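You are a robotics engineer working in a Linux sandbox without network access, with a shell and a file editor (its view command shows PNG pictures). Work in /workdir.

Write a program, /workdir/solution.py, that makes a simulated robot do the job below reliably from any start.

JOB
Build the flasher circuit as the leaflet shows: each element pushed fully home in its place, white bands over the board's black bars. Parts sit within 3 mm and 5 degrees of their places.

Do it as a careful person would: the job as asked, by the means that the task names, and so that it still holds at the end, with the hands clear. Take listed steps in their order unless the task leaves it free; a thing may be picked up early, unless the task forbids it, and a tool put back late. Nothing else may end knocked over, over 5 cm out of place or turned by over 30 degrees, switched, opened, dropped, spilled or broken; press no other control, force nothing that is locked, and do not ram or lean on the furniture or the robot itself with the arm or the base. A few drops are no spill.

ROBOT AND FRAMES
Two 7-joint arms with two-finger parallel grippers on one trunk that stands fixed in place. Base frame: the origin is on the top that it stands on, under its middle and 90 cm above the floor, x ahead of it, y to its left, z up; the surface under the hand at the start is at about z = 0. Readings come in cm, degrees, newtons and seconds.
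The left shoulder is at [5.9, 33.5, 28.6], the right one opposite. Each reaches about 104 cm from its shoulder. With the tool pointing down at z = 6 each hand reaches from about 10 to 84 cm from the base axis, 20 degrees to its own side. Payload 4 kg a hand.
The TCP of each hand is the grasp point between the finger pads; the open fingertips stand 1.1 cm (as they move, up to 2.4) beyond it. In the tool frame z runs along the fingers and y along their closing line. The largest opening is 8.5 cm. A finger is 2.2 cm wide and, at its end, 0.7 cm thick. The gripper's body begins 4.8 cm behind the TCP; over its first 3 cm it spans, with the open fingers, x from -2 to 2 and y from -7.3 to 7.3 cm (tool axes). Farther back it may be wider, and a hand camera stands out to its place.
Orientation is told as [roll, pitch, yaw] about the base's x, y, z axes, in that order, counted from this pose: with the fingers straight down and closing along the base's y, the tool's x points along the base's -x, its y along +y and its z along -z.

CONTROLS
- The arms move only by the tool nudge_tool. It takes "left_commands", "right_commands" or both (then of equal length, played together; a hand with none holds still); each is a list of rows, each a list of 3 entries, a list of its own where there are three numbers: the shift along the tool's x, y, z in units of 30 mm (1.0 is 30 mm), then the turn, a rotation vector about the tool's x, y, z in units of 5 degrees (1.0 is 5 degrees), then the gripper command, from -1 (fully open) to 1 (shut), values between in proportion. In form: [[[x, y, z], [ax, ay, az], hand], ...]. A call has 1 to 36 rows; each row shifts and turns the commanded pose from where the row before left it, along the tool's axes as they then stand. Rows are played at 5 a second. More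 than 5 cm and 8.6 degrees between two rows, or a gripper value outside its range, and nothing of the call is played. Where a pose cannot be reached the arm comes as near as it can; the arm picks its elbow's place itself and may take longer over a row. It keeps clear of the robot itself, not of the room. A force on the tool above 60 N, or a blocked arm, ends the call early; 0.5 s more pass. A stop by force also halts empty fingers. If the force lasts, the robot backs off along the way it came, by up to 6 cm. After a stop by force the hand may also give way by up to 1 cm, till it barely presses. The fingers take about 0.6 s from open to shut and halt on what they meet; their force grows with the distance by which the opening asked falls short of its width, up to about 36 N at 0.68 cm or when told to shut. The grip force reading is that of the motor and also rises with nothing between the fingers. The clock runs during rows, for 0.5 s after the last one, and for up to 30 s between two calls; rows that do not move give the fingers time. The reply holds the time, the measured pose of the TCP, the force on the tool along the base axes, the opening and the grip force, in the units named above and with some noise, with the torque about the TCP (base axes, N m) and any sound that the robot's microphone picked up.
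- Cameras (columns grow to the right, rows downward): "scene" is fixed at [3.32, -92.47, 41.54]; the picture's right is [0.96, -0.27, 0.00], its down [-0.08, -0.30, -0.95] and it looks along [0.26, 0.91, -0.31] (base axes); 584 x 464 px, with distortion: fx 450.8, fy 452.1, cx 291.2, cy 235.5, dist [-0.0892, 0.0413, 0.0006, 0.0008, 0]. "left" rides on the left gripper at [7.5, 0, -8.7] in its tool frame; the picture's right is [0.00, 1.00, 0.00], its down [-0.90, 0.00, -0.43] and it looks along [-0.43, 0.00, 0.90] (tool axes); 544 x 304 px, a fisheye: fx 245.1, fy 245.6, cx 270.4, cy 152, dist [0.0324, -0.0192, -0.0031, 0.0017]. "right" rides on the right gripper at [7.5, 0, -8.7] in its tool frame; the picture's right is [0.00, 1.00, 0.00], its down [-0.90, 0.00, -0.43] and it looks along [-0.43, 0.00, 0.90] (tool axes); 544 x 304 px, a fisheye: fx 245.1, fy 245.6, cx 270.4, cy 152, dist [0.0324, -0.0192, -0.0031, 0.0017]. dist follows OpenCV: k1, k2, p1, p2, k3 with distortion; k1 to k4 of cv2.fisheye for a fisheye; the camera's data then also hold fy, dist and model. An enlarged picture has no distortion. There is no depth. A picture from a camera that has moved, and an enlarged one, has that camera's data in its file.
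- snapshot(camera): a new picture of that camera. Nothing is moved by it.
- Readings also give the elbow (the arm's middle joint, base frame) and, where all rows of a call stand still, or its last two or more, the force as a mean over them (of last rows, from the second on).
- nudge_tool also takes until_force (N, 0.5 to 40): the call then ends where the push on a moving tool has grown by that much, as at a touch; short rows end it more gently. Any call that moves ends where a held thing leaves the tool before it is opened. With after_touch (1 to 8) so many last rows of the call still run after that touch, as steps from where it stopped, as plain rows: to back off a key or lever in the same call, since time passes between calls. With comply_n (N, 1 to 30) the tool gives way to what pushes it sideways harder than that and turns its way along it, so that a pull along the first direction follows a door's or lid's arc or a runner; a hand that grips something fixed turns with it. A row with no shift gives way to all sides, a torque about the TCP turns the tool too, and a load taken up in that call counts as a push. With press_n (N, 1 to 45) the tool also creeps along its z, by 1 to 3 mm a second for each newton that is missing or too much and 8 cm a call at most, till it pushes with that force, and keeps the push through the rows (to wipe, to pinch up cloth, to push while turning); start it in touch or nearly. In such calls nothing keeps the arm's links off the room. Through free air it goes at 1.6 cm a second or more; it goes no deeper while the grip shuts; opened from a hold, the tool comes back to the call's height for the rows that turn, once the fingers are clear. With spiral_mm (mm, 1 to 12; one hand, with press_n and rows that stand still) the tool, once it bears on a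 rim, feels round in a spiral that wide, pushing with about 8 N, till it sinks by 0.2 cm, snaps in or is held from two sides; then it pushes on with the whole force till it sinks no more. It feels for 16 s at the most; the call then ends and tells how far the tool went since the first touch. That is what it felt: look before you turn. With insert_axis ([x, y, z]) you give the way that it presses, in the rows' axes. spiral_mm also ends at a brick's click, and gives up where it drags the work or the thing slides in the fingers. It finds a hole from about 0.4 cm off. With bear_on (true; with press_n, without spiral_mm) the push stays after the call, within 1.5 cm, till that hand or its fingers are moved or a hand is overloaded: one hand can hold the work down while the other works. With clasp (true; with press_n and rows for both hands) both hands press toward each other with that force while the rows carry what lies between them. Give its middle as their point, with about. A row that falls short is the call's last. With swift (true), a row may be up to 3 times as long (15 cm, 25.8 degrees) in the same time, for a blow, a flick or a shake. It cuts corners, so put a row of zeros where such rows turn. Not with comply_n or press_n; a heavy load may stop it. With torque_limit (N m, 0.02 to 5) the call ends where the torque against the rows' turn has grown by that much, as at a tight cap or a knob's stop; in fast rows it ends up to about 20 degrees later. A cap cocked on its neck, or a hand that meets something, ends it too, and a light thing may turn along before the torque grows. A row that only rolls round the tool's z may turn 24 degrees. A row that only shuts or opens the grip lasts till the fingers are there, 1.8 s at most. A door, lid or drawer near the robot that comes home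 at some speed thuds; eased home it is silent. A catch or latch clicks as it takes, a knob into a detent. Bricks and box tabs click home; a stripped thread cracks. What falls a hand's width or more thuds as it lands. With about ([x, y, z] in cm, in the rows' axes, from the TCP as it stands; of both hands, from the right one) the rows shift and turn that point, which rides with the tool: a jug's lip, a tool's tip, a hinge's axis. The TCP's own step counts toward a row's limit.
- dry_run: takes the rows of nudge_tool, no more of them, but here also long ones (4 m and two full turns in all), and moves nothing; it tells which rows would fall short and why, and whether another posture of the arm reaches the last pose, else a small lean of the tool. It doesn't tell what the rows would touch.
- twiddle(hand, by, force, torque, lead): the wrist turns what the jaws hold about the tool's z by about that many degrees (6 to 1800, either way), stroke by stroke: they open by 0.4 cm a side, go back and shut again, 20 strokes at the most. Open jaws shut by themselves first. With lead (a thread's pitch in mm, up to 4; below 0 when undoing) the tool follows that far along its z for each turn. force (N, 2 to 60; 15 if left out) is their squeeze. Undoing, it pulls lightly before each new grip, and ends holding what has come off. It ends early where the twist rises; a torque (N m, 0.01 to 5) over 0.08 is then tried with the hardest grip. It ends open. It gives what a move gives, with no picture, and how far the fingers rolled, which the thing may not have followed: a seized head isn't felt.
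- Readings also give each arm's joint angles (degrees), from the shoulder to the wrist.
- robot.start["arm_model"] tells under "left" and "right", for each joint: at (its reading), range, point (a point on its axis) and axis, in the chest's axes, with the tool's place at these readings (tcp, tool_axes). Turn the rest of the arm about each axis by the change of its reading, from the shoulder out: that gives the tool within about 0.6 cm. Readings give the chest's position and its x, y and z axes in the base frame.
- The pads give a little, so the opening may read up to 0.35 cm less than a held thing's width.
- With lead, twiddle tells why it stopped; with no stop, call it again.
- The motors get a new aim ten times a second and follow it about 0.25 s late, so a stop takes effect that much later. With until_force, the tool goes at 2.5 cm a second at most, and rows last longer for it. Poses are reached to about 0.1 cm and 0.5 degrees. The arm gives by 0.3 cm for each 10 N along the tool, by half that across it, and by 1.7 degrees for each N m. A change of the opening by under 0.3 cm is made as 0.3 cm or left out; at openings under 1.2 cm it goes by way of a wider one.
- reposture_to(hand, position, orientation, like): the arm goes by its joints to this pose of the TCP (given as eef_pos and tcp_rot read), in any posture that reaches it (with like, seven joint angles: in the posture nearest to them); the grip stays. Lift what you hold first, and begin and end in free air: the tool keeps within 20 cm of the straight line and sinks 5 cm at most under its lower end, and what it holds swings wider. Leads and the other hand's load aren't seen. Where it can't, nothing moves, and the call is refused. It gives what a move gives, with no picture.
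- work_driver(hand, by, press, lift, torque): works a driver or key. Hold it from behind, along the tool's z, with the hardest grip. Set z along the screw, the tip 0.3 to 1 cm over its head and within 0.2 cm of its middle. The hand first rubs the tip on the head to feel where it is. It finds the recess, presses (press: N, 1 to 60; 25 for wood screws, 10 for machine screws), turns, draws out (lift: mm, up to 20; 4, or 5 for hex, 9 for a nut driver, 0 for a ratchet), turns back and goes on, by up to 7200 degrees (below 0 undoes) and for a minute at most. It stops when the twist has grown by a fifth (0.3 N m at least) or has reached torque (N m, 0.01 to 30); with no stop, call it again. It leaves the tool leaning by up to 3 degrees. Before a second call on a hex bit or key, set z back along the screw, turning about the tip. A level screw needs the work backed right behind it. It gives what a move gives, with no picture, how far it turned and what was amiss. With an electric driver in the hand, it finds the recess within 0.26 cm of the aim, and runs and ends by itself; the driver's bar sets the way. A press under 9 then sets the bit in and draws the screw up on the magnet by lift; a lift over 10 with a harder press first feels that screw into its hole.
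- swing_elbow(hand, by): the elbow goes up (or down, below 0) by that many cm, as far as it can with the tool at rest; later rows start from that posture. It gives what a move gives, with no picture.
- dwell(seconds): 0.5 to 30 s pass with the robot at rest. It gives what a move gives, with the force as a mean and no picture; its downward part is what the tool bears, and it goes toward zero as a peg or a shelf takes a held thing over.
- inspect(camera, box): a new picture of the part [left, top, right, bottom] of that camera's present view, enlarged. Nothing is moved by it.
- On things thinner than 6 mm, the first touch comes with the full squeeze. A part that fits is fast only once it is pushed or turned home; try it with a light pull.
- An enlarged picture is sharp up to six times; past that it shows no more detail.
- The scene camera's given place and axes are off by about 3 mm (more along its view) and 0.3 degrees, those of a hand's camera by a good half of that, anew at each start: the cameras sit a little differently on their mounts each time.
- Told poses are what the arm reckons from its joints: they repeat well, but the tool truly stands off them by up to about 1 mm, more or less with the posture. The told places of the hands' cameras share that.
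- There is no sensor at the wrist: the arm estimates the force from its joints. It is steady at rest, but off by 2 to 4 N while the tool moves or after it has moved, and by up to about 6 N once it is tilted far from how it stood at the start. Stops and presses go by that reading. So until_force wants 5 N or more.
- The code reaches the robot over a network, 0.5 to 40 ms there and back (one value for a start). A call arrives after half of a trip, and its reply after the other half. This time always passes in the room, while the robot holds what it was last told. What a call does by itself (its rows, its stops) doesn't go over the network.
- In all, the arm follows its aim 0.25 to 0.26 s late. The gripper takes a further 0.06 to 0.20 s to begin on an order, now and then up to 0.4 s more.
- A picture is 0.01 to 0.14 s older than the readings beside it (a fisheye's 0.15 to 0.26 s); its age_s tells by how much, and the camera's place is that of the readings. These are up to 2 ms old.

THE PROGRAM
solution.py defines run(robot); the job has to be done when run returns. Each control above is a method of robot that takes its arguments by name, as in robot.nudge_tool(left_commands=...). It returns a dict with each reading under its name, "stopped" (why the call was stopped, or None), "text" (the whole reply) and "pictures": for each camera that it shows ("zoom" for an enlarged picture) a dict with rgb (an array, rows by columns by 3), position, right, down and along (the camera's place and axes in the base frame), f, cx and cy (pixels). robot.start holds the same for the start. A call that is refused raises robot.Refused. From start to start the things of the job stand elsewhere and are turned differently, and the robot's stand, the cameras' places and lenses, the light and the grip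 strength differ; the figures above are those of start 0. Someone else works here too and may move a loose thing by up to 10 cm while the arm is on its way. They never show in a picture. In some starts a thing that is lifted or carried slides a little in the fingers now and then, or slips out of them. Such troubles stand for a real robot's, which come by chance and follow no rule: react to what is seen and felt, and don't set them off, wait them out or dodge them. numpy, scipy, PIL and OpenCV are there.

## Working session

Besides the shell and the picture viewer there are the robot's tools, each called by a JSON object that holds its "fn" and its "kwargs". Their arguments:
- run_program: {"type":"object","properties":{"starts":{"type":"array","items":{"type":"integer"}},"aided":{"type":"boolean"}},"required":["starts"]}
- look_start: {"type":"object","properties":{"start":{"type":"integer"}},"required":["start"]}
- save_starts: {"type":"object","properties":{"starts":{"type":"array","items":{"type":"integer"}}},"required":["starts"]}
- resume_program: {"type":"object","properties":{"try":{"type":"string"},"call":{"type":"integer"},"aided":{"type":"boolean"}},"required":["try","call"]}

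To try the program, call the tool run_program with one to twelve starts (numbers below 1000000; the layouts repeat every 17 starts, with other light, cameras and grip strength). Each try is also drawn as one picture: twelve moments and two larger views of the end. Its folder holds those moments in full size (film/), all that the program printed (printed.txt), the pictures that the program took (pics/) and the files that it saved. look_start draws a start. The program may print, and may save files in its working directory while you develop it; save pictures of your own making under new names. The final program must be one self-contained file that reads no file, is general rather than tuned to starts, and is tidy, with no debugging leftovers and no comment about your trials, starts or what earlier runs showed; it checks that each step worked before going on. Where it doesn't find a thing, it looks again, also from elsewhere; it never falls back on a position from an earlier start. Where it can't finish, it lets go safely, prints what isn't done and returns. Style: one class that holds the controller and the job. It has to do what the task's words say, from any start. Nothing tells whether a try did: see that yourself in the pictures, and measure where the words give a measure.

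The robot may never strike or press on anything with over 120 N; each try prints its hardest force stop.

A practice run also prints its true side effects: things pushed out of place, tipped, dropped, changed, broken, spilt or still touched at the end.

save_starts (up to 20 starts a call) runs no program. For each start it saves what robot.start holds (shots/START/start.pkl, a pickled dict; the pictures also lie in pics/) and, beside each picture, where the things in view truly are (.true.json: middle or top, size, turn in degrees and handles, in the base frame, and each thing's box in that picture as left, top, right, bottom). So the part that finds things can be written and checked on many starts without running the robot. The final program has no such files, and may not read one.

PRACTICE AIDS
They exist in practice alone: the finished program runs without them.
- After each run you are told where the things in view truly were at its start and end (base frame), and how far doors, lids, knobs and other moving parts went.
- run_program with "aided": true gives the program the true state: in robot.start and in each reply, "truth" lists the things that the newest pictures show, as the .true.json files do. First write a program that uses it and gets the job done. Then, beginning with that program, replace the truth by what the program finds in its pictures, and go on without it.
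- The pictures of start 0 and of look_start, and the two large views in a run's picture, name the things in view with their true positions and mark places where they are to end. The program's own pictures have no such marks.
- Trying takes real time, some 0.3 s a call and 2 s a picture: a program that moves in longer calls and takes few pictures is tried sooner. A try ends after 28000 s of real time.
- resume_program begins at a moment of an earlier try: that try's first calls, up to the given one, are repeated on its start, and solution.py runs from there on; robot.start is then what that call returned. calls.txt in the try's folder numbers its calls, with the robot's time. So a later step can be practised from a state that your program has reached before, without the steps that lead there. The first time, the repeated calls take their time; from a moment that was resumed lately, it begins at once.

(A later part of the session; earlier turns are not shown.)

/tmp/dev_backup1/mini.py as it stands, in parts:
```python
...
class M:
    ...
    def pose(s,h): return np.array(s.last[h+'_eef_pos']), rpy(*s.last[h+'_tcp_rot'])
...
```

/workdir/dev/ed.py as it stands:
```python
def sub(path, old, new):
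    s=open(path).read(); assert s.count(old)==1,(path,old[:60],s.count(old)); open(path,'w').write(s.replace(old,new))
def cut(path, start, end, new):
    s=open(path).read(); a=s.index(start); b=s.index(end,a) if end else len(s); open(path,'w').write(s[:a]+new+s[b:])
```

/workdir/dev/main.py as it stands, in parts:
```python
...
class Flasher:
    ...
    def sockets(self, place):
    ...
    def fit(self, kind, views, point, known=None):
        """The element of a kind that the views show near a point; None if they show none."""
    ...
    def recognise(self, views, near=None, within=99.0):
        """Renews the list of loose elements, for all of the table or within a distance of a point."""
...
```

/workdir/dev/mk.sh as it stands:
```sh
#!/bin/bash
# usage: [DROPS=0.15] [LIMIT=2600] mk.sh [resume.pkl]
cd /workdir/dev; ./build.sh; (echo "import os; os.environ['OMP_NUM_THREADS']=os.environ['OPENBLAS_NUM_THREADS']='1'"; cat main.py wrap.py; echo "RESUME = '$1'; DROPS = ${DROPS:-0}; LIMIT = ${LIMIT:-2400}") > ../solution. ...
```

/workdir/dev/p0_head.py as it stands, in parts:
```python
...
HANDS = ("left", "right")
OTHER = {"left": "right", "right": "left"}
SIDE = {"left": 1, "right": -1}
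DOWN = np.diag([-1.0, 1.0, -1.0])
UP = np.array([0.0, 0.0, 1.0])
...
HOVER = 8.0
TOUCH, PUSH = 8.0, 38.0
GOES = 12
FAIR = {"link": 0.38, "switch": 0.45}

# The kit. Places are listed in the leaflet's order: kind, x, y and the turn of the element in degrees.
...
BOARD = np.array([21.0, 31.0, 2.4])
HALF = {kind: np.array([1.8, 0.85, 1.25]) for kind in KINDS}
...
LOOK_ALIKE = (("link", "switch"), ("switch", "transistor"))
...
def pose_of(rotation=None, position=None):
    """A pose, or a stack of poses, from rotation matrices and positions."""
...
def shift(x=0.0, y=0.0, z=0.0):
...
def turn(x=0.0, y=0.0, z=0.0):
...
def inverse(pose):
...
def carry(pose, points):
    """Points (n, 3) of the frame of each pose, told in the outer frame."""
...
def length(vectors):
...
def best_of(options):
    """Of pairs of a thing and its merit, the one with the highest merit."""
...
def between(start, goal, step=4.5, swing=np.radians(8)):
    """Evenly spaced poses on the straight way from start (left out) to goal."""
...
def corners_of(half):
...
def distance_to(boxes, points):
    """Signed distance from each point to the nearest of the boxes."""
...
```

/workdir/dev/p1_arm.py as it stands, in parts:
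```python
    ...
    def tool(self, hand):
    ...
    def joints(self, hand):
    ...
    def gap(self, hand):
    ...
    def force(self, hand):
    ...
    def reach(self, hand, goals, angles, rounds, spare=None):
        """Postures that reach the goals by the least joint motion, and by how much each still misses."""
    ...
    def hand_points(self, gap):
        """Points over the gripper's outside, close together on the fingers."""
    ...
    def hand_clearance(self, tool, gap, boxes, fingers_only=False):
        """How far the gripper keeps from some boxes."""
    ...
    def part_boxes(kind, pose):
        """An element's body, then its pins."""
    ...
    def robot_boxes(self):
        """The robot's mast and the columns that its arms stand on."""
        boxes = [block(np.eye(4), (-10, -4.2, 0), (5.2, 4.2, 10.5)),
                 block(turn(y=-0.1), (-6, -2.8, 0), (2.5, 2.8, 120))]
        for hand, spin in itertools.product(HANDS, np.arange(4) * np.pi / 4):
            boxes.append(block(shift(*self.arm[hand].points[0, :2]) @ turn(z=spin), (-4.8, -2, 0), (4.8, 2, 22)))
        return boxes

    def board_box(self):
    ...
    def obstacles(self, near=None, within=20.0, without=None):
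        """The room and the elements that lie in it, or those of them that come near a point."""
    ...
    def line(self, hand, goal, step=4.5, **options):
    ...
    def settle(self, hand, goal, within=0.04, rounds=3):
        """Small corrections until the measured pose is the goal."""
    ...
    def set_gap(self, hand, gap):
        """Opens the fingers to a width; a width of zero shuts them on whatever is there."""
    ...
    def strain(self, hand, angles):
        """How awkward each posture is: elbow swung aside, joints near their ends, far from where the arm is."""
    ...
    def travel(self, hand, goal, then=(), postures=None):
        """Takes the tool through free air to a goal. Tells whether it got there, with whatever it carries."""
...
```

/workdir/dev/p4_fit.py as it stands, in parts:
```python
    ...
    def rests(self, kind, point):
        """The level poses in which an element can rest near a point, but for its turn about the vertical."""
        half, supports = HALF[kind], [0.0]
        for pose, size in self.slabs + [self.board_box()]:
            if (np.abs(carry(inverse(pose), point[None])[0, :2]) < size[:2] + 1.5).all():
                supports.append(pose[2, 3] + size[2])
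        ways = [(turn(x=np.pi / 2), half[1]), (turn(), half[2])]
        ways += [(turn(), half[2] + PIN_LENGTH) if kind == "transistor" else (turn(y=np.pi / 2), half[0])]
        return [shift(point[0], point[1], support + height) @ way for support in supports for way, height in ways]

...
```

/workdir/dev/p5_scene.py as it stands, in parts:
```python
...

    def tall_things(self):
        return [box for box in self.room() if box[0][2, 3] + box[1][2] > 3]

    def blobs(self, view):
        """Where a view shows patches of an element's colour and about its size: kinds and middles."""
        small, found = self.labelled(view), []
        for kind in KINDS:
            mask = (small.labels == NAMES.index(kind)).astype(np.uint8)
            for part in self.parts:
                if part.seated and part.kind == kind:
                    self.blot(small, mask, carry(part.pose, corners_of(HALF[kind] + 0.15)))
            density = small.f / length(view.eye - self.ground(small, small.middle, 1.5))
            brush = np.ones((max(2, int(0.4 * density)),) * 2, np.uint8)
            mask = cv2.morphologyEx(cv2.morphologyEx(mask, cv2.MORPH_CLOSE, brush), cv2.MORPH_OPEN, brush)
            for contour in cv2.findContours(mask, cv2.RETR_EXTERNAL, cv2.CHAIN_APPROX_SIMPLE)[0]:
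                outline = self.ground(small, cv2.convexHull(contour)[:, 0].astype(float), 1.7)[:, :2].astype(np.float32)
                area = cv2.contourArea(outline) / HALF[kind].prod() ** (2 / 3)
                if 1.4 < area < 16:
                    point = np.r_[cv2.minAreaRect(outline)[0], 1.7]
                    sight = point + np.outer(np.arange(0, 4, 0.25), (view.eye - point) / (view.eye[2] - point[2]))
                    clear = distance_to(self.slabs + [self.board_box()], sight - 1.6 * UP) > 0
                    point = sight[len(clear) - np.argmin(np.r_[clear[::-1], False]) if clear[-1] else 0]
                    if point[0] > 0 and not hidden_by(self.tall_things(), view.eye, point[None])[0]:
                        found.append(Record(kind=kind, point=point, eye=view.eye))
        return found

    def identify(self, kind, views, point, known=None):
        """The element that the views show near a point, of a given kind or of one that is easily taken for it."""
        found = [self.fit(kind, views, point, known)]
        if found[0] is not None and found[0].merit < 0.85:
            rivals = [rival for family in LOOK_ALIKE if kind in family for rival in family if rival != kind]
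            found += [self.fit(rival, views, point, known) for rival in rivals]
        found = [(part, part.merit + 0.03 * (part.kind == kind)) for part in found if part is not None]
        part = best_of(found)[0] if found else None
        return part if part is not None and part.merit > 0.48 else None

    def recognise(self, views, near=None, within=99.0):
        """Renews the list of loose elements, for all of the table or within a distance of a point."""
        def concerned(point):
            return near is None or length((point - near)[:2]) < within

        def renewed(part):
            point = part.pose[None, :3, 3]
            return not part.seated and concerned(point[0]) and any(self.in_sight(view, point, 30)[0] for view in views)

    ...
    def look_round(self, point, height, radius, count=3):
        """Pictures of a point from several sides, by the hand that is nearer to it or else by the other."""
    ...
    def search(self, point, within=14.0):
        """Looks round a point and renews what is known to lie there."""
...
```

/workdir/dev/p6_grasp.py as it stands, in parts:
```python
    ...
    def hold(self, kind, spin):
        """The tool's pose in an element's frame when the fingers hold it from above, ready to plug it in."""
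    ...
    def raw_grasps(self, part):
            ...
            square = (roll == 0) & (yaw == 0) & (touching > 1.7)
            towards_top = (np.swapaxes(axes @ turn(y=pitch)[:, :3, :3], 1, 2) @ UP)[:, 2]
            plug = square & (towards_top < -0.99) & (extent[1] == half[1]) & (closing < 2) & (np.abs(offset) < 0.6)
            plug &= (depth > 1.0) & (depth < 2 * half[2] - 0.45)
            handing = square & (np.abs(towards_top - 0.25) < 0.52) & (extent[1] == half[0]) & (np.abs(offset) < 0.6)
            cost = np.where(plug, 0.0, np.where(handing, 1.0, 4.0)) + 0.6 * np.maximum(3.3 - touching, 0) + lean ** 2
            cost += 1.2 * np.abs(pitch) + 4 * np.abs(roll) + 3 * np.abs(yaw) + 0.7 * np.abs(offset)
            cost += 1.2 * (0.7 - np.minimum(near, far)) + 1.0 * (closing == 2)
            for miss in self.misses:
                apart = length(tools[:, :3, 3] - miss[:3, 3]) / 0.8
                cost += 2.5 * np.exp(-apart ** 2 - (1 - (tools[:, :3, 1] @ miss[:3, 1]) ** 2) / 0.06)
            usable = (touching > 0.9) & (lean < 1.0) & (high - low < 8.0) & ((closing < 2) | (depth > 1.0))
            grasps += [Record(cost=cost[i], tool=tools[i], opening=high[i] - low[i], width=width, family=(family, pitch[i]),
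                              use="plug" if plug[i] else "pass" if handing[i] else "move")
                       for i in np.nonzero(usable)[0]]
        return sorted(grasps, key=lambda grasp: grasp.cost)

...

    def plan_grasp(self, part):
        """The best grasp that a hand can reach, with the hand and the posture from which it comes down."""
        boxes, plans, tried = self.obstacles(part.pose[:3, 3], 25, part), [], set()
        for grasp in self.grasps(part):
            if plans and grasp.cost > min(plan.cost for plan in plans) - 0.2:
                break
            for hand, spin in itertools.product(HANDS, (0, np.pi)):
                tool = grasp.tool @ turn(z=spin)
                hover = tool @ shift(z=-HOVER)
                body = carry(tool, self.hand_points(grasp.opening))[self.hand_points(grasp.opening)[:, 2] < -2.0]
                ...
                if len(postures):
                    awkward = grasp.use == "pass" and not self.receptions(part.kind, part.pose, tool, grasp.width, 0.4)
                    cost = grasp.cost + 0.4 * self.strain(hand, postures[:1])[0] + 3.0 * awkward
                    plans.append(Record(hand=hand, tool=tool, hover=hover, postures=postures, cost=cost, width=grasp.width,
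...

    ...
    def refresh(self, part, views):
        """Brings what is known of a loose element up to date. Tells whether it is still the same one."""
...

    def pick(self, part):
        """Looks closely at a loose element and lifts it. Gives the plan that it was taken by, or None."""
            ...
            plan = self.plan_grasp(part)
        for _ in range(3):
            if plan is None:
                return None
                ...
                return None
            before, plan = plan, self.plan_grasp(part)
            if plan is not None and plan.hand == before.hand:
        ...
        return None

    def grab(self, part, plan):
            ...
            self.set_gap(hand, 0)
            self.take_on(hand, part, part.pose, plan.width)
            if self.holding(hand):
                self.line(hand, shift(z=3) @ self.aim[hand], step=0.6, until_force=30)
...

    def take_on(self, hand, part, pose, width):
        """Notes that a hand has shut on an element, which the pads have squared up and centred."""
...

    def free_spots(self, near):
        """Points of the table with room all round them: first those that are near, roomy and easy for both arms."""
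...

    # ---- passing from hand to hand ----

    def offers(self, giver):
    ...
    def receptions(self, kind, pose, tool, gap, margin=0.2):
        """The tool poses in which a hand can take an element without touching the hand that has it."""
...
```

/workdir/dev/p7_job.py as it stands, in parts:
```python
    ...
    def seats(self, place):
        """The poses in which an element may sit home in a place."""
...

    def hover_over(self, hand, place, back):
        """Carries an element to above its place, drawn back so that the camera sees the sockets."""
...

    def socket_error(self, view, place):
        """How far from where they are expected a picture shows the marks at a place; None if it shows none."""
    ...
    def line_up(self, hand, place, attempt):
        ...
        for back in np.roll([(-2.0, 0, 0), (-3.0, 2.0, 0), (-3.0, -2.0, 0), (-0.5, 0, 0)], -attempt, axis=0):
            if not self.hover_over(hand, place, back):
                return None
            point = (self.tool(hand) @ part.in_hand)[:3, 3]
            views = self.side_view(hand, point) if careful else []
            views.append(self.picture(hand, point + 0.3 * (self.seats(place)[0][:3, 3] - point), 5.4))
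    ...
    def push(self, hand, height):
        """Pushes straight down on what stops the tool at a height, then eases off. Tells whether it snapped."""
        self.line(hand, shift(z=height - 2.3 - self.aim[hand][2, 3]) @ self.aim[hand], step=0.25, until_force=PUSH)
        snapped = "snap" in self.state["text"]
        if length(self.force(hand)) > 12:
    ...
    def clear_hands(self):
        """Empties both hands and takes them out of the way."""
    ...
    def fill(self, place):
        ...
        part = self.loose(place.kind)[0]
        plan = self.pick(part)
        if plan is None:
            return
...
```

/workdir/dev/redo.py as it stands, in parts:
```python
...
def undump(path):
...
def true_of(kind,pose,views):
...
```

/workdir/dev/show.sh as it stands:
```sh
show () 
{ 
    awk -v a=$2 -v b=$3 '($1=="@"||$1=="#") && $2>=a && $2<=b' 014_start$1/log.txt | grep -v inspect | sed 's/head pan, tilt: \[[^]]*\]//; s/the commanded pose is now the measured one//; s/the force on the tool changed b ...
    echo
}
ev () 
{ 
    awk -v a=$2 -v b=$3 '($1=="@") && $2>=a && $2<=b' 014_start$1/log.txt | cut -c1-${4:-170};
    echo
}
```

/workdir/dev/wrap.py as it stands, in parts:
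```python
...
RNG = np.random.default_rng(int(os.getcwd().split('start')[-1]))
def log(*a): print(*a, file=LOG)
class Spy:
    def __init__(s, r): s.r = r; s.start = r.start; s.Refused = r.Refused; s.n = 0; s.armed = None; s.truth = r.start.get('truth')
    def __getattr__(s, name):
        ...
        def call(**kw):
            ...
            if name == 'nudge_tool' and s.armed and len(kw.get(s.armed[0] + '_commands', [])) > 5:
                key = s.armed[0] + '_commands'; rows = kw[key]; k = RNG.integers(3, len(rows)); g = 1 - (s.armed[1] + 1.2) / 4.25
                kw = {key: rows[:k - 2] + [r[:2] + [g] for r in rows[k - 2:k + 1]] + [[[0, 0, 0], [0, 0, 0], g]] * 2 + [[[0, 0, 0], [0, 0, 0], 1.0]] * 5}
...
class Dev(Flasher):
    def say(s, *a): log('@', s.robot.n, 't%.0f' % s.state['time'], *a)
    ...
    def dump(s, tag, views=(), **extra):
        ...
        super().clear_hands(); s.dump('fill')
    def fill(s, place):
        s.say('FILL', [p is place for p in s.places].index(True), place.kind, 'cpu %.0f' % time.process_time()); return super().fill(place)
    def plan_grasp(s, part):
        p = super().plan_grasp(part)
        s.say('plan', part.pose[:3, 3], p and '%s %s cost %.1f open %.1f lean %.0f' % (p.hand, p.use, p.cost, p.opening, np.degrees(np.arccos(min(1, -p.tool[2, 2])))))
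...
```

```bash
cd /workdir/dev; python3 - <<'E'
from ed import *
# push force
sub('p7_job.py','''        self.line(hand, shift(z=height - 2.3 - self.aim[hand][2, 3]) @ self.aim[hand], step=0.25, until_force=PUSH)
''','''        deep = shift(z=height - 2.3 - self.aim[hand][2, 3]) @ self.aim[hand]
        self.line(hand, deep, step=0.25, until_force=float(PUSH - np.clip(self.force(hand)[2], 0, 25)))
''')
# hands that can plug
cut('p7_job.py','    def hover_over(','    def socket_error(','''    def ways_in(self, hand, place, in_hand, back=(-2.0, 0, 0)):
        """How a hand can bring an element to its seats: the goal, a pose above it, the way down and postures."""
        options = []
        for seat in self.seats(place):
            goal = seat @ inverse(in_hand)
            hover = shift(z=6.2) @ goal @ shift(*back)
            way = np.vstack([between(hover, shift(z=5.5) @ goal), between(shift(z=5.5) @ goal, goal, 2.0)])
            postures = self.postures(hand, hover, way)
            if len(postures):
                options.append((goal, hover, way, postures))
        return sorted(options, key=lambda option: self.strain(hand, option[3][:1])[0])

    def pluggers(self, place):
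        """The hands that can reach a place with an element."""
        in_hand = inverse(self.hold(place.kind, 0))
        return [hand for hand in HANDS if self.ways_in(hand, place, in_hand)] or HANDS

    def hover_over(self, hand, place, back):
        """Carries an element to above its place, drawn back so that the camera sees the sockets."""
        part = self.held[hand]
        for goal, *route in self.ways_in(hand, place, part.in_hand, back):
            roomy = self.hand_clearance(shift(z=0.3) @ goal, part.width + 0.4, self.obstacles(goal[:3, 3], 25)) > 0
            if roomy and self.travel(hand, *route):
                return True
        return False

''')
sub('p7_job.py','''        plan = self.pick(part)
''','''        plan = self.pick(part, self.pluggers(place))
''')
sub('p7_job.py','''            if not self.hover_over(hand, place, back):
                return None
''','''            if not self.hover_over(hand, place, back):
                goal = None
                continue
''')
sub('p6_grasp.py','''    def plan_grasp(self, part):
        """The best grasp that a hand can reach, with the hand and the posture from which it comes down."""''','''    def plan_grasp(self, part, pluggers):
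        """The best grasp that a hand can reach, with the hand and the posture from which it comes down.

        A grasp that would leave the element in none of the hands that can plug it in only serves to move it.
        """''')
sub('p6_grasp.py','''                    awkward = grasp.use == "pass" and not self.receptions(part.kind, part.pose, tool, grasp.width, 0.4)
''','''                    awkward = grasp.use == "plug" and hand not in pluggers or grasp.use == "pass" and not (
                        OTHER[hand] in pluggers and self.receptions(part.kind, part.pose, tool, grasp.width, 0.4))
''')
cut('p6_grasp.py','    def pick(self, part):','        for _ in range(3):\n            if plan is None','''    def pick(self, part, pluggers):
        """Looks closely at a loose element and lifts it. Gives the plan that it was taken by, or None."""
        plan = self.plan_grasp(part, pluggers)
        if plan is None or plan.cost > HARD:
            if not self.refresh(part, self.look_round(part.pose[:3, 3], 21.0, 6.0)):
                return None
            self.clear_hands()
            plan = self.plan_grasp(part, pluggers)
            if (plan is None or plan.cost > HARD) and self.drag(part):
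                return None
''')
sub('p6_grasp.py','before, plan = plan, self.plan_grasp(part)','before, plan = plan, self.plan_grasp(part, pluggers)')
sub('p0_head.py','GOES = 12\n','GOES = 12\nHARD = 8.0\n')
sub('p6_grasp.py','''            self.take_on(hand, part, part.pose, plan.width)
''','''            askew = plan.use == "move" and 1.2 < self.gap(hand) < plan.opening - 0.1
            self.take_on(hand, part, part.pose, self.gap(hand) if askew else plan.width)
''')
cut('p6_grasp.py','    def free_spots(','        for miss in self.misses:\n            cost += np.exp','''    def crowding(self, points, without=None):
        """How hard it is to get at things in some points: close to others, near tall ones or out of easy reach."""
        cost = np.maximum(6.5 - distance_to(self.obstacles(without=without)[1:], points), 0)
        cost += 0.2 * np.maximum(13 - distance_to(self.tall_things(), points + 8 * UP), 0)
        return cost + 0.1 * np.maximum(length(points - (36, 0, 1)) - 22, 0)

    def free_spots(self, near):
        """Points of the table with room all round them: first those that are near, roomy and easy for both arms."""
        points = carry(self.board, np.mgrid[-24:25:2.0, -36:46:2.0, 1 - BOARD[2]:2 - BOARD[2]].reshape(3, -1).T)
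        points = points[(points[:, 0] > 14) & (points[:, 0] < 60)]
        cost = self.crowding(points) + 0.02 * length(points - near)
''')
sub('p6_grasp.py','''    # ---- passing from hand to hand ----
''','''    # ---- sliding out of corners ----

    def slides(self, part):
        """The shifts along which an element is free to slide toward more room, the best first."""
        centre, grid = part.pose[:3, 3], np.mgrid[-1:1:3j, -1:1:3j, -1:1:3j].reshape(3, -1).T
        outline = np.vstack([carry(pose, grid * half) for pose, half in self.part_boxes(part.kind, part.pose)])
        boxes = [box for box in self.obstacles(centre, 16, part)
                 if carry(box[0], corners_of(box[1]))[:, 2].max() > outline[:, 2].min() + 0.5]
        moves = np.array([[far * np.cos(angle), far * np.sin(angle), 0]
                          for far in (3.0, 5.5, 8.0, 11.0) for angle in np.arange(24) * np.pi / 12])
        clear = distance_to(boxes, outline + np.linspace(0, 1, 12)[:, None, None, None] * moves[:, None]).min(-1)
        free = (clear > np.minimum(clear[0], 0.4) - 0.2).all(0) & (centre[0] + moves[:, 0] > min(centre[0], 10))
        gain = self.crowding(centre[None], part) - self.crowding(centre + moves, part) - 0.04 * length(moves)
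        return [moves[index] for index in np.argsort(-gain) if free[index] and gain[index] > 0.1]

    def plan_drags(self, part):
        """Ways to slide an element under the shut fingertips: the hand, its pose at the touch and the shift."""
        top = part.pose[:3, 3] + UP * (HALF[part.kind] / np.maximum(np.abs(part.pose[2, :3]), 1e-6)).min()
        points, boxes, touches = self.hand_points(0), self.obstacles(top, 35, part), []
        for lean, bearing, spin in itertools.product((0, 0.3, 0.55, 0.8, 1.0), range(12), range(4)):
            attitude = turn(z=bearing * np.pi / 6) @ turn(y=lean) @ turn(z=spin * np.pi / 2) @ pose_of(DOWN)
            outside = carry(attitude, points)
            touch = shift(*top - outside[outside[:, 2] < outside[:, 2].min() + 0.05].mean(0)) @ attitude
            clear = distance_to(boxes, carry(touch, points))
            clear = min(3 * clear.min(), clear[points[:, 2] < -2].min())
            if clear > 0.7 and (lean > 0 or spin == 0):
                touches.append((lean - 0.3 * min(clear, 2.5), touch))
        touches.sort(key=lambda option: option[0])
        for move in self.slides(part)[:8]:
            for _, touch in touches[:40]:
                hover, path = touch @ shift(z=-HOVER), between(touch, shift(*move) @ touch, 1.5)
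                if distance_to(boxes, carry(np.vstack([path, between(touch, hover, 2.0)]), points)).min() > 0.2:
                    for hand in sorted(HANDS, key=lambda hand: -SIDE[hand] * top[1]):
                        way = np.vstack([between(hover, touch, 2.0), path])
                        postures = self.postures(hand, hover, way, count=12)
                        if len(postures):
                            yield Record(hand=hand, tool=touch, hover=hover, way=way, postures=postures, move=move)

    def drag(self, part):
        """Slides an element that the fingers can't get round into the open. Tells whether it was tried."""
        for plan in itertools.islice(self.plan_drags(part), 3):
            hand = plan.hand
            self.set_gap(hand, 0)
            if self.travel(hand, plan.hover, plan.way, plan.postures):
                self.line(hand, plan.tool @ shift(z=-2.5), step=2.0, rest=1)
                self.settle(hand, plan.tool @ shift(z=-2.5), within=0.08, rounds=1)
                if self.line(hand, self.aim[hand] @ shift(z=2.0), step=0.5, until_force=TOUCH):
                    if not self.line(hand, shift(z=-1.3) @ self.aim[hand], step=0.15, until_force=5):
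                        start = shift(z=-0.25) @ self.tool(hand)
                        self.play(hand, [start], rest=1)
                        self.line(hand, shift(*plan.move) @ start, step=0.4, until_force=20)
                self.line(hand, shift(z=1.0) @ self.aim[hand])
                self.line(hand, self.aim[hand] @ shift(z=-HOVER), step=2.0)
                self.set_gap(hand, 8.5)
                self.search(part.pose[:3, 3] + plan.move / 2, 11.0)
                return True
        return False

    # ---- passing from hand to hand ----
''')
sub('p1_arm.py','(-10, -4.2, 0), (5.2, 4.2, 10.5)','(-10, -4.6, 0), (5.2, 4.6, 10.5)')
# elements on top of plugged ones
sub('p4_fit.py','''        for pose, size in self.slabs + [self.board_box()]:
            if (np.abs(carry(inverse(pose), point[None])[0, :2]) < size[:2] + 1.5).all():
                supports.append(pose[2, 3] + size[2])
''','''        for pose, size in self.supports():
            if (np.abs(carry(inverse(pose), point[None])[0, :2]) < size[:2] + 1.5).all():
                supports.append(round(pose[2, 3] + size[2], 2))
''')
sub('p4_fit.py','for support in supports for way, height in ways]','for support in set(supports) for way, height in ways]')
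sub('p5_scene.py','''    def tall_things(self):''','''    def supports(self):
        """The boxes on top of which an element may lie."""
        return self.slabs + [self.board_box()] + [(part.pose, HALF[part.kind]) for part in self.parts if part.seated]

    def tall_things(self):''')
sub('p5_scene.py','np.arange(0, 4, 0.25)','np.arange(0, 6, 0.25)')
sub('p5_scene.py','distance_to(self.slabs + [self.board_box()], sight - 1.6 * UP) > 0','distance_to(self.supports(), sight - 1.6 * UP) > 0')
# dev wrapper
sub('wrap.py','''    def plan_grasp(s, part):
        p = super().plan_grasp(part)''','''    def drag(s, part):
        s.dump('drag', part=[q is part for q in s.parts].index(True)); s.say('drag', part.pose[:3, 3]); r = super().drag(part); s.say('dragged', r); return r
    def play(s, hand, poses, rest=0, **o):
        q0, a0, n = s.joints(hand), s.aim[hand], s.robot.n; r = super().play(hand, poses, rest, **o)
        if len(poses) >= 2 and s.robot.n > n and not s.state['stopped'] and not s.robot.injected == s.robot.n: pickle.dump((s.robot.n, hand, q0, a0, np.array(poses), s.joints(hand)), PLAYS); PLAYS.flush()
        return r
    def plan_grasp(s, part, hands):
        p = super().plan_grasp(part, hands)''')
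sub('wrap.py',"def log(*a)","PLAYS = open('plays.pkl', 'wb')\ndef log(*a)")
sub('wrap.py',"s.armed = None; s.truth","s.armed = None; s.injected = -1; s.truth")
sub('wrap.py',"k = RNG.integers(3, len(rows));","k = RNG.integers(3, min(len(rows), 14)); s.injected = s.n;")
E
./build.sh; cat > t21.py <<'E'
from redo import *
import sys,time
for path in sys.argv[1:]:
    f,V,d=undump(path); part=f.parts[d['part']]
    for h in HANDS:
        aside=max(30,37+SIDE[h]*f.board[1,3]); q=f.postures(h,shift(44,SIDE[h]*aside,42)@turn(z=np.pi)@pose_of(DOWN))
        f.state[h+'_joint angles']=np.degrees(q[0])
    t=time.time(); print(part.pose[:3,3], np.round(f.slides(part)[:4],1).tolist())
    for p in itertools.islice(f.plan_drags(part),3): print('  ',p.hand,p.move.round(1),p.tool[:3,2].round(2),p.tool[:3,1].round(2),np.degrees(p.postures[0]).round(),round(time.time()-t,1))
E
OMP_NUM_THREADS=1 python3 t21.py ../runs/014_start38/noplan_0998.pkl ../runs/014_start47/noplan_1180.pkl ../runs/014_start42/noplan_1296.pkl; ls ../runs/014_start37/recog* | tail -8
```

```text
[68.47 19.47  0.85] [[-7.8, 7.8, 0.0], [-9.5, 5.5, 0.0], [-5.7, 5.7, 0.0], [-10.6, 2.8, 0.0]]
   left [-7.8  7.8  0. ] [ 0.26 -0.45 -0.85] [-0.43  0.74 -0.52] [   3.   44.   14.   90.  -56.   48. -165.] 0.2
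   left [-7.8  7.8  0. ] [ 0.62 -0.36 -0.7 ] [ 0.6  -0.35  0.72] [   1.   40.    3.  121. -131.   32.   68.] 0.2
   left [-9.5  5.5  0. ] [ 0.26 -0.45 -0.85] [-0.43  0.74 -0.52] [   7.   45.   20.   90.  -60.   51. -162.] 0.3
[ 6.06 26.16  0.85] [[5.5, -9.5, 0.0], [2.8, -10.6, 0.0], [2.1, -7.7, 0.0], [4.0, -6.9, 0.0]]
   left [ 5.5 -9.5  0. ] [-0.42  0.73 -0.54] [0.87 0.5  0.  ] [ 54.  52. -16. 115.   4.  72. 166.] 0.5
   right [ 5.5 -9.5  0. ] [-0.42  0.73 -0.54] [0.87 0.5  0.  ] [ 24.  66. -53. 125.  25. -19.  51.] 0.5
   left [ 5.5 -9.5  0. ] [-0.36  0.62 -0.7 ] [-0.87 -0.5   0.  ] [ 58.  39. -11. 125.   1.  62.  -9.] 0.6
[ 2.34 -7.08  0.85] [[10.6, -2.8, 0.0], [9.5, -5.5, 0.0], [11.0, 0.0, 0.0], [7.8, -7.8, 0.0]]
   left [10.6 -2.8  0. ] [-0.73  0.42 -0.54] [0.5  0.87 0.  ] [ 64.  67.  -3.  63. -27.  99. 151.] 0.6
   left [11.  0.  0.] [-0.73  0.42 -0.54] [0.5  0.87 0.  ] [ 60.  68. -12.  63. -22.  97. 147.] 1.2
   left [ 6.9 -4.   0. ] [-0.73  0.42 -0.54] [0.5  0.87 0.  ] [ 58.  68. -18.  63. -18.  96. 144.] 2.1
../runs/014_start37/recognise_0852.pkl
../runs/014_start37/recognise_0858.pkl
../runs/014_start37/recognise_0914.pkl
../runs/014_start37/recognise_0970.pkl
../runs/014_start37/recognise_1044.pkl
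../runs/014_start37/recognise_1069.pkl
../runs/014_start37/recognise_1186.pkl
../runs/014_start37/recognise_1211.pkl
```

```bash
cd /workdir/dev; cat t12.py; cat > t22.py <<'E'
from redo import *
import sys,time
for path in sys.argv[1:]:
    f,V,d=undump(path); t=time.time(); before={id(p) for p in f.parts}
    f.recognise(V,d['near'],d['within'])
    out=[]
    for p in f.parts:
        if id(p) not in before:
            e,c=true_of(p.kind,p.pose,V); err=np.linalg.norm(c-e['centre']) if e else 99
            out.append('%s %s m%.2f e%.1f'%(p.kind,p.pose[:3,3].round(1),p.merit,err))
    print(path[-28:],'%.1fs'%(time.time()-t),len(f.parts),' | '.join(out))
E
OMP_NUM_THREADS=1 python3 t22.py ../runs/014_start37/recognise_079*.pkl ../runs/014_start37/recognise_0858.pkl; . ./show.sh; cd ../runs; ev 42 985 1170 200 | grep -v 'socket\|gauge' | tail -32
```

```text
from redo import *
import sys
f,V,d=undump(sys.argv[1]); f.recognise(V,d['near'],d['within'])
ims=[];L=[]
for p in f.parts:
    if p.seated: continue
    e,c=true_of(p.kind,p.pose,[Record(truth=[e for v in V for e in v.truth])])
    bad=e is None or length(c-e['centre'])>1
    print(p.kind,p.pose[:3,3],'%.2f'%p.merit,p.level,'BAD' if bad else '')
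    if bad: ims+=show(f,V,p.kind,p.pose,200,3)[::2]; L+=[p.kind]*3
print({(e['name'],tuple(e['centre']),e['tilt']) for v in V for e in v.truth if 'bridg' in e['name']})
if ims: save('a',mont(ims,9,200,L))
4_start37/recognise_0793.pkl 2.4s 16 fuse [38.9 13.7  3.2] m1.07 e0.2 | green lamp [29.9  1.7  5.8] m0.82 e0.1
4_start37/recognise_0799.pkl 4.7s 16 fuse [38.9 13.7  3.2] m0.99 e0.2 | diode [16.6 -6.6  0.8] m0.97 e0.2 | red lamp [19.6 21.6  0.8] m0.91 e0.3 | switch [45.  13.9  3.2] m0.78 e0.3 | green lamp [30.   1.7  5.8] m0.76 e0.1
4_start37/recognise_0858.pkl 2.6s 15 
@ 990 t1767 grab True 3.6
@ 1002 t1790 hand_over True
@ 1002 t1790 plug_in False False
@ 1003 t0 INJECT drop at row 6 of 11
@ 1003 t1795 travel failed right [ 40. -24.  20.] None
@ 1006 t1802 follow_board [34.66 13.53]
@ 1007 t1804 let_go 0.0 [ 35.55 -17.4   25.41]
@ 1015 t1815 recognise [ 35.2  -16.98   1.  ] 15 diode [39.3 -7.2  3.2] m0.94 err [ 0.01 -0.06  0.  ] tilt 0/0
@ 1021 t1823 recognise [ 35.2  -16.98   1.  ] 16 diode [39.3 -7.2  3.2] m0.93 err [ 0.01 -0.06  0.  ] tilt 0/0 | switch [26.3 -2.9  2.7] m0.82 err [ 0.03  0.08 -0.23] tilt 106/116
@ 1030 t1844 recognise [41.06 26.74  1.  ] 16 
@ 1031 t1849 FILL 13 switch cpu 87
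@ 1031 t1849 plan [26.33 -2.94  2.67] right pass cost 6.0 open 4.6 lean 27
@ 1036 t1855 refresh True 1036 switch m 0.75 top 0.10 turn 1.00 level 0 err [-0.07  0.4  -0.54] tilt 49/116
@ 1036 t1855 plan [26.61 -2.65  3.05] right move cost 6.2 open 2.4 lean 51
@ 1042 t1864 refresh True 1042 switch m 0.64 top 0.08 turn 1.00 level 0 err [-0.16  0.53 -0.16] tilt 58/116
@ 1042 t1864 plan [26.05 -1.73  3.34] right move cost 7.3 open 5.0 lean 16
@ 1047 t1872 refresh False 1047 transistor m 0.70 top 0.00 turn 0.00 level 0 err [-0.74 -0.86  1.09] tilt 111/1
@ 1048 t1876 look_over
@ 1100 t1929 recognise None 16 
@ 1100 t1929 FILL 13 switch cpu 110
@ 1100 t1929 plan [26.36 -2.85  2.71] right pass cost 4.9 open 4.6 lean 30
@ 1105 t1953 refresh False 1105 transistor m 0.81 top 0.04 turn 0.10 level 0 err [-2.54 -3.26 -1.06] tilt 75/1
@ 1106 t1957 look_over
@ 1161 t2012 recognise None 16 
@ 1161 t2012 FILL 13 switch cpu 135
@ 1161 t2012 plan [26.28 -2.84  2.65] right pass cost 4.9 open 4.3 lean 31
@ 1166 t2042 refresh False 1166 transistor m 0.83 top 0.00 turn 0.01 level 0 err [-2.01 -2.66 -0.28] tilt 72/1
@ 1167 t2045 FILL 14 diode cpu 136
@ 1167 t2045 plan [39.28 -7.07  3.25] right plug cost 0.1 open 3.1 lean 0
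```

```bash
cd /workdir/dev; python3 - <<'E'
from ed import *
cut('p5_scene.py','''        found = [self.fit(kind, views, point, known)]''','''    def recognise(''','''        found, seated = [], [(part.pose, HALF[part.kind]) for part in self.parts if part.seated]
        for name in [kind] + [rival for family in LOOK_ALIKE if kind in family for rival in family if rival != kind]:
            wanted = any(place.kind == name and place.part is None for place in self.places)
            part = self.fit(name, views, point, known) if wanted and all(merit < 0.88 for _, merit in found) else None
            if part is not None and distance_to(seated, carry(part.pose, corners_of(HALF[name] - 0.5))).min() > 0:
                found.append((part, part.merit + 0.03 * (name == kind)))
        part = best_of(found)[0] if found else None
        return part if part is not None and part.merit > 0.48 else None

''')
sub('wrap.py','''    def fill(s, place):
''','''    def plan_drags(s, part):
        plans = list(itertools.islice(super().plan_drags(part), 25 if s.robot.forced else 3))
        if s.robot.forced: RNG.shuffle(plans)
        for p in plans:
            s.say('dragplan', p.hand, p.move, p.tool[:3, 2], p.tool[:3, 1]); yield p
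    def pick(s, part, hands):
        s.robot.forced = RNG.random() < DRAGS and part.pose[2, 3] < 1.5 and len(s.slides(part))
        if s.robot.forced:
            if s.refresh(part, s.look_round(part.pose[:3, 3], 21.0, 6.0)): s.clear_hands(); s.drag(part)
            return None
        return super().pick(part, hands)
    def fill(s, place):
''')
sub('mk.sh','DROPS = ${DROPS:-0};','DROPS = ${DROPS:-0}; DRAGS = ${DRAGS:-0};')
E
./build.sh; OMP_NUM_THREADS=1 python3 t22.py ../runs/014_start42/recognise_1021.pkl;  cat > t23.py <<'E'
from redo import *
import sys,time
for path in sys.argv[1:]:
    f,V,d=undump(path); p=f.parts[d['part']]; p=f.identify(p.kind,V,p.pose[:3,3],p)
    if p is None: print(path,None); continue
    e,c=true_of(p.kind,p.pose,V); print(path[-22:],p.kind,'m%.2f'%p.merit,(c-e['centre']).round(2),'tilt %.0f/%d'%(np.degrees(np.arccos(p.pose[2,2])),e['tilt']),'top %.2f'%p.top_sure)
E
OMP_NUM_THREADS=1 python3 t23.py ../runs/014_start42/refresh_10[34]* ../runs/014_start42/refresh_11[06]*; DROPS=0.05 DRAGS=0.15 LIMIT=2600 ./mk.sh
```

```text
4_start42/recognise_1021.pkl 1.2s 16 diode [39.3 -7.2  3.2] m0.93 e0.1 | switch [26.4 -2.9  2.8] m0.82 e0.2
art42/refresh_1036.pkl switch m0.75 [-0.32 -0.7   0.44] tilt 131/116 top 0.10
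art42/refresh_1042.pkl switch m0.64 [-0.16  0.53 -0.16] tilt 58/116 top 0.08
art42/refresh_1047.pkl switch m0.55 [ 0.17 -0.3  -0.04] tilt 59/116 top 0.21
art42/refresh_1105.pkl switch m0.64 [ 0.08  0.25 -0.28] tilt 102/116 top 0.00
art42/refresh_1166.pkl switch m0.74 [0.14 0.12 0.11] tilt 116/116 top 0.06
```

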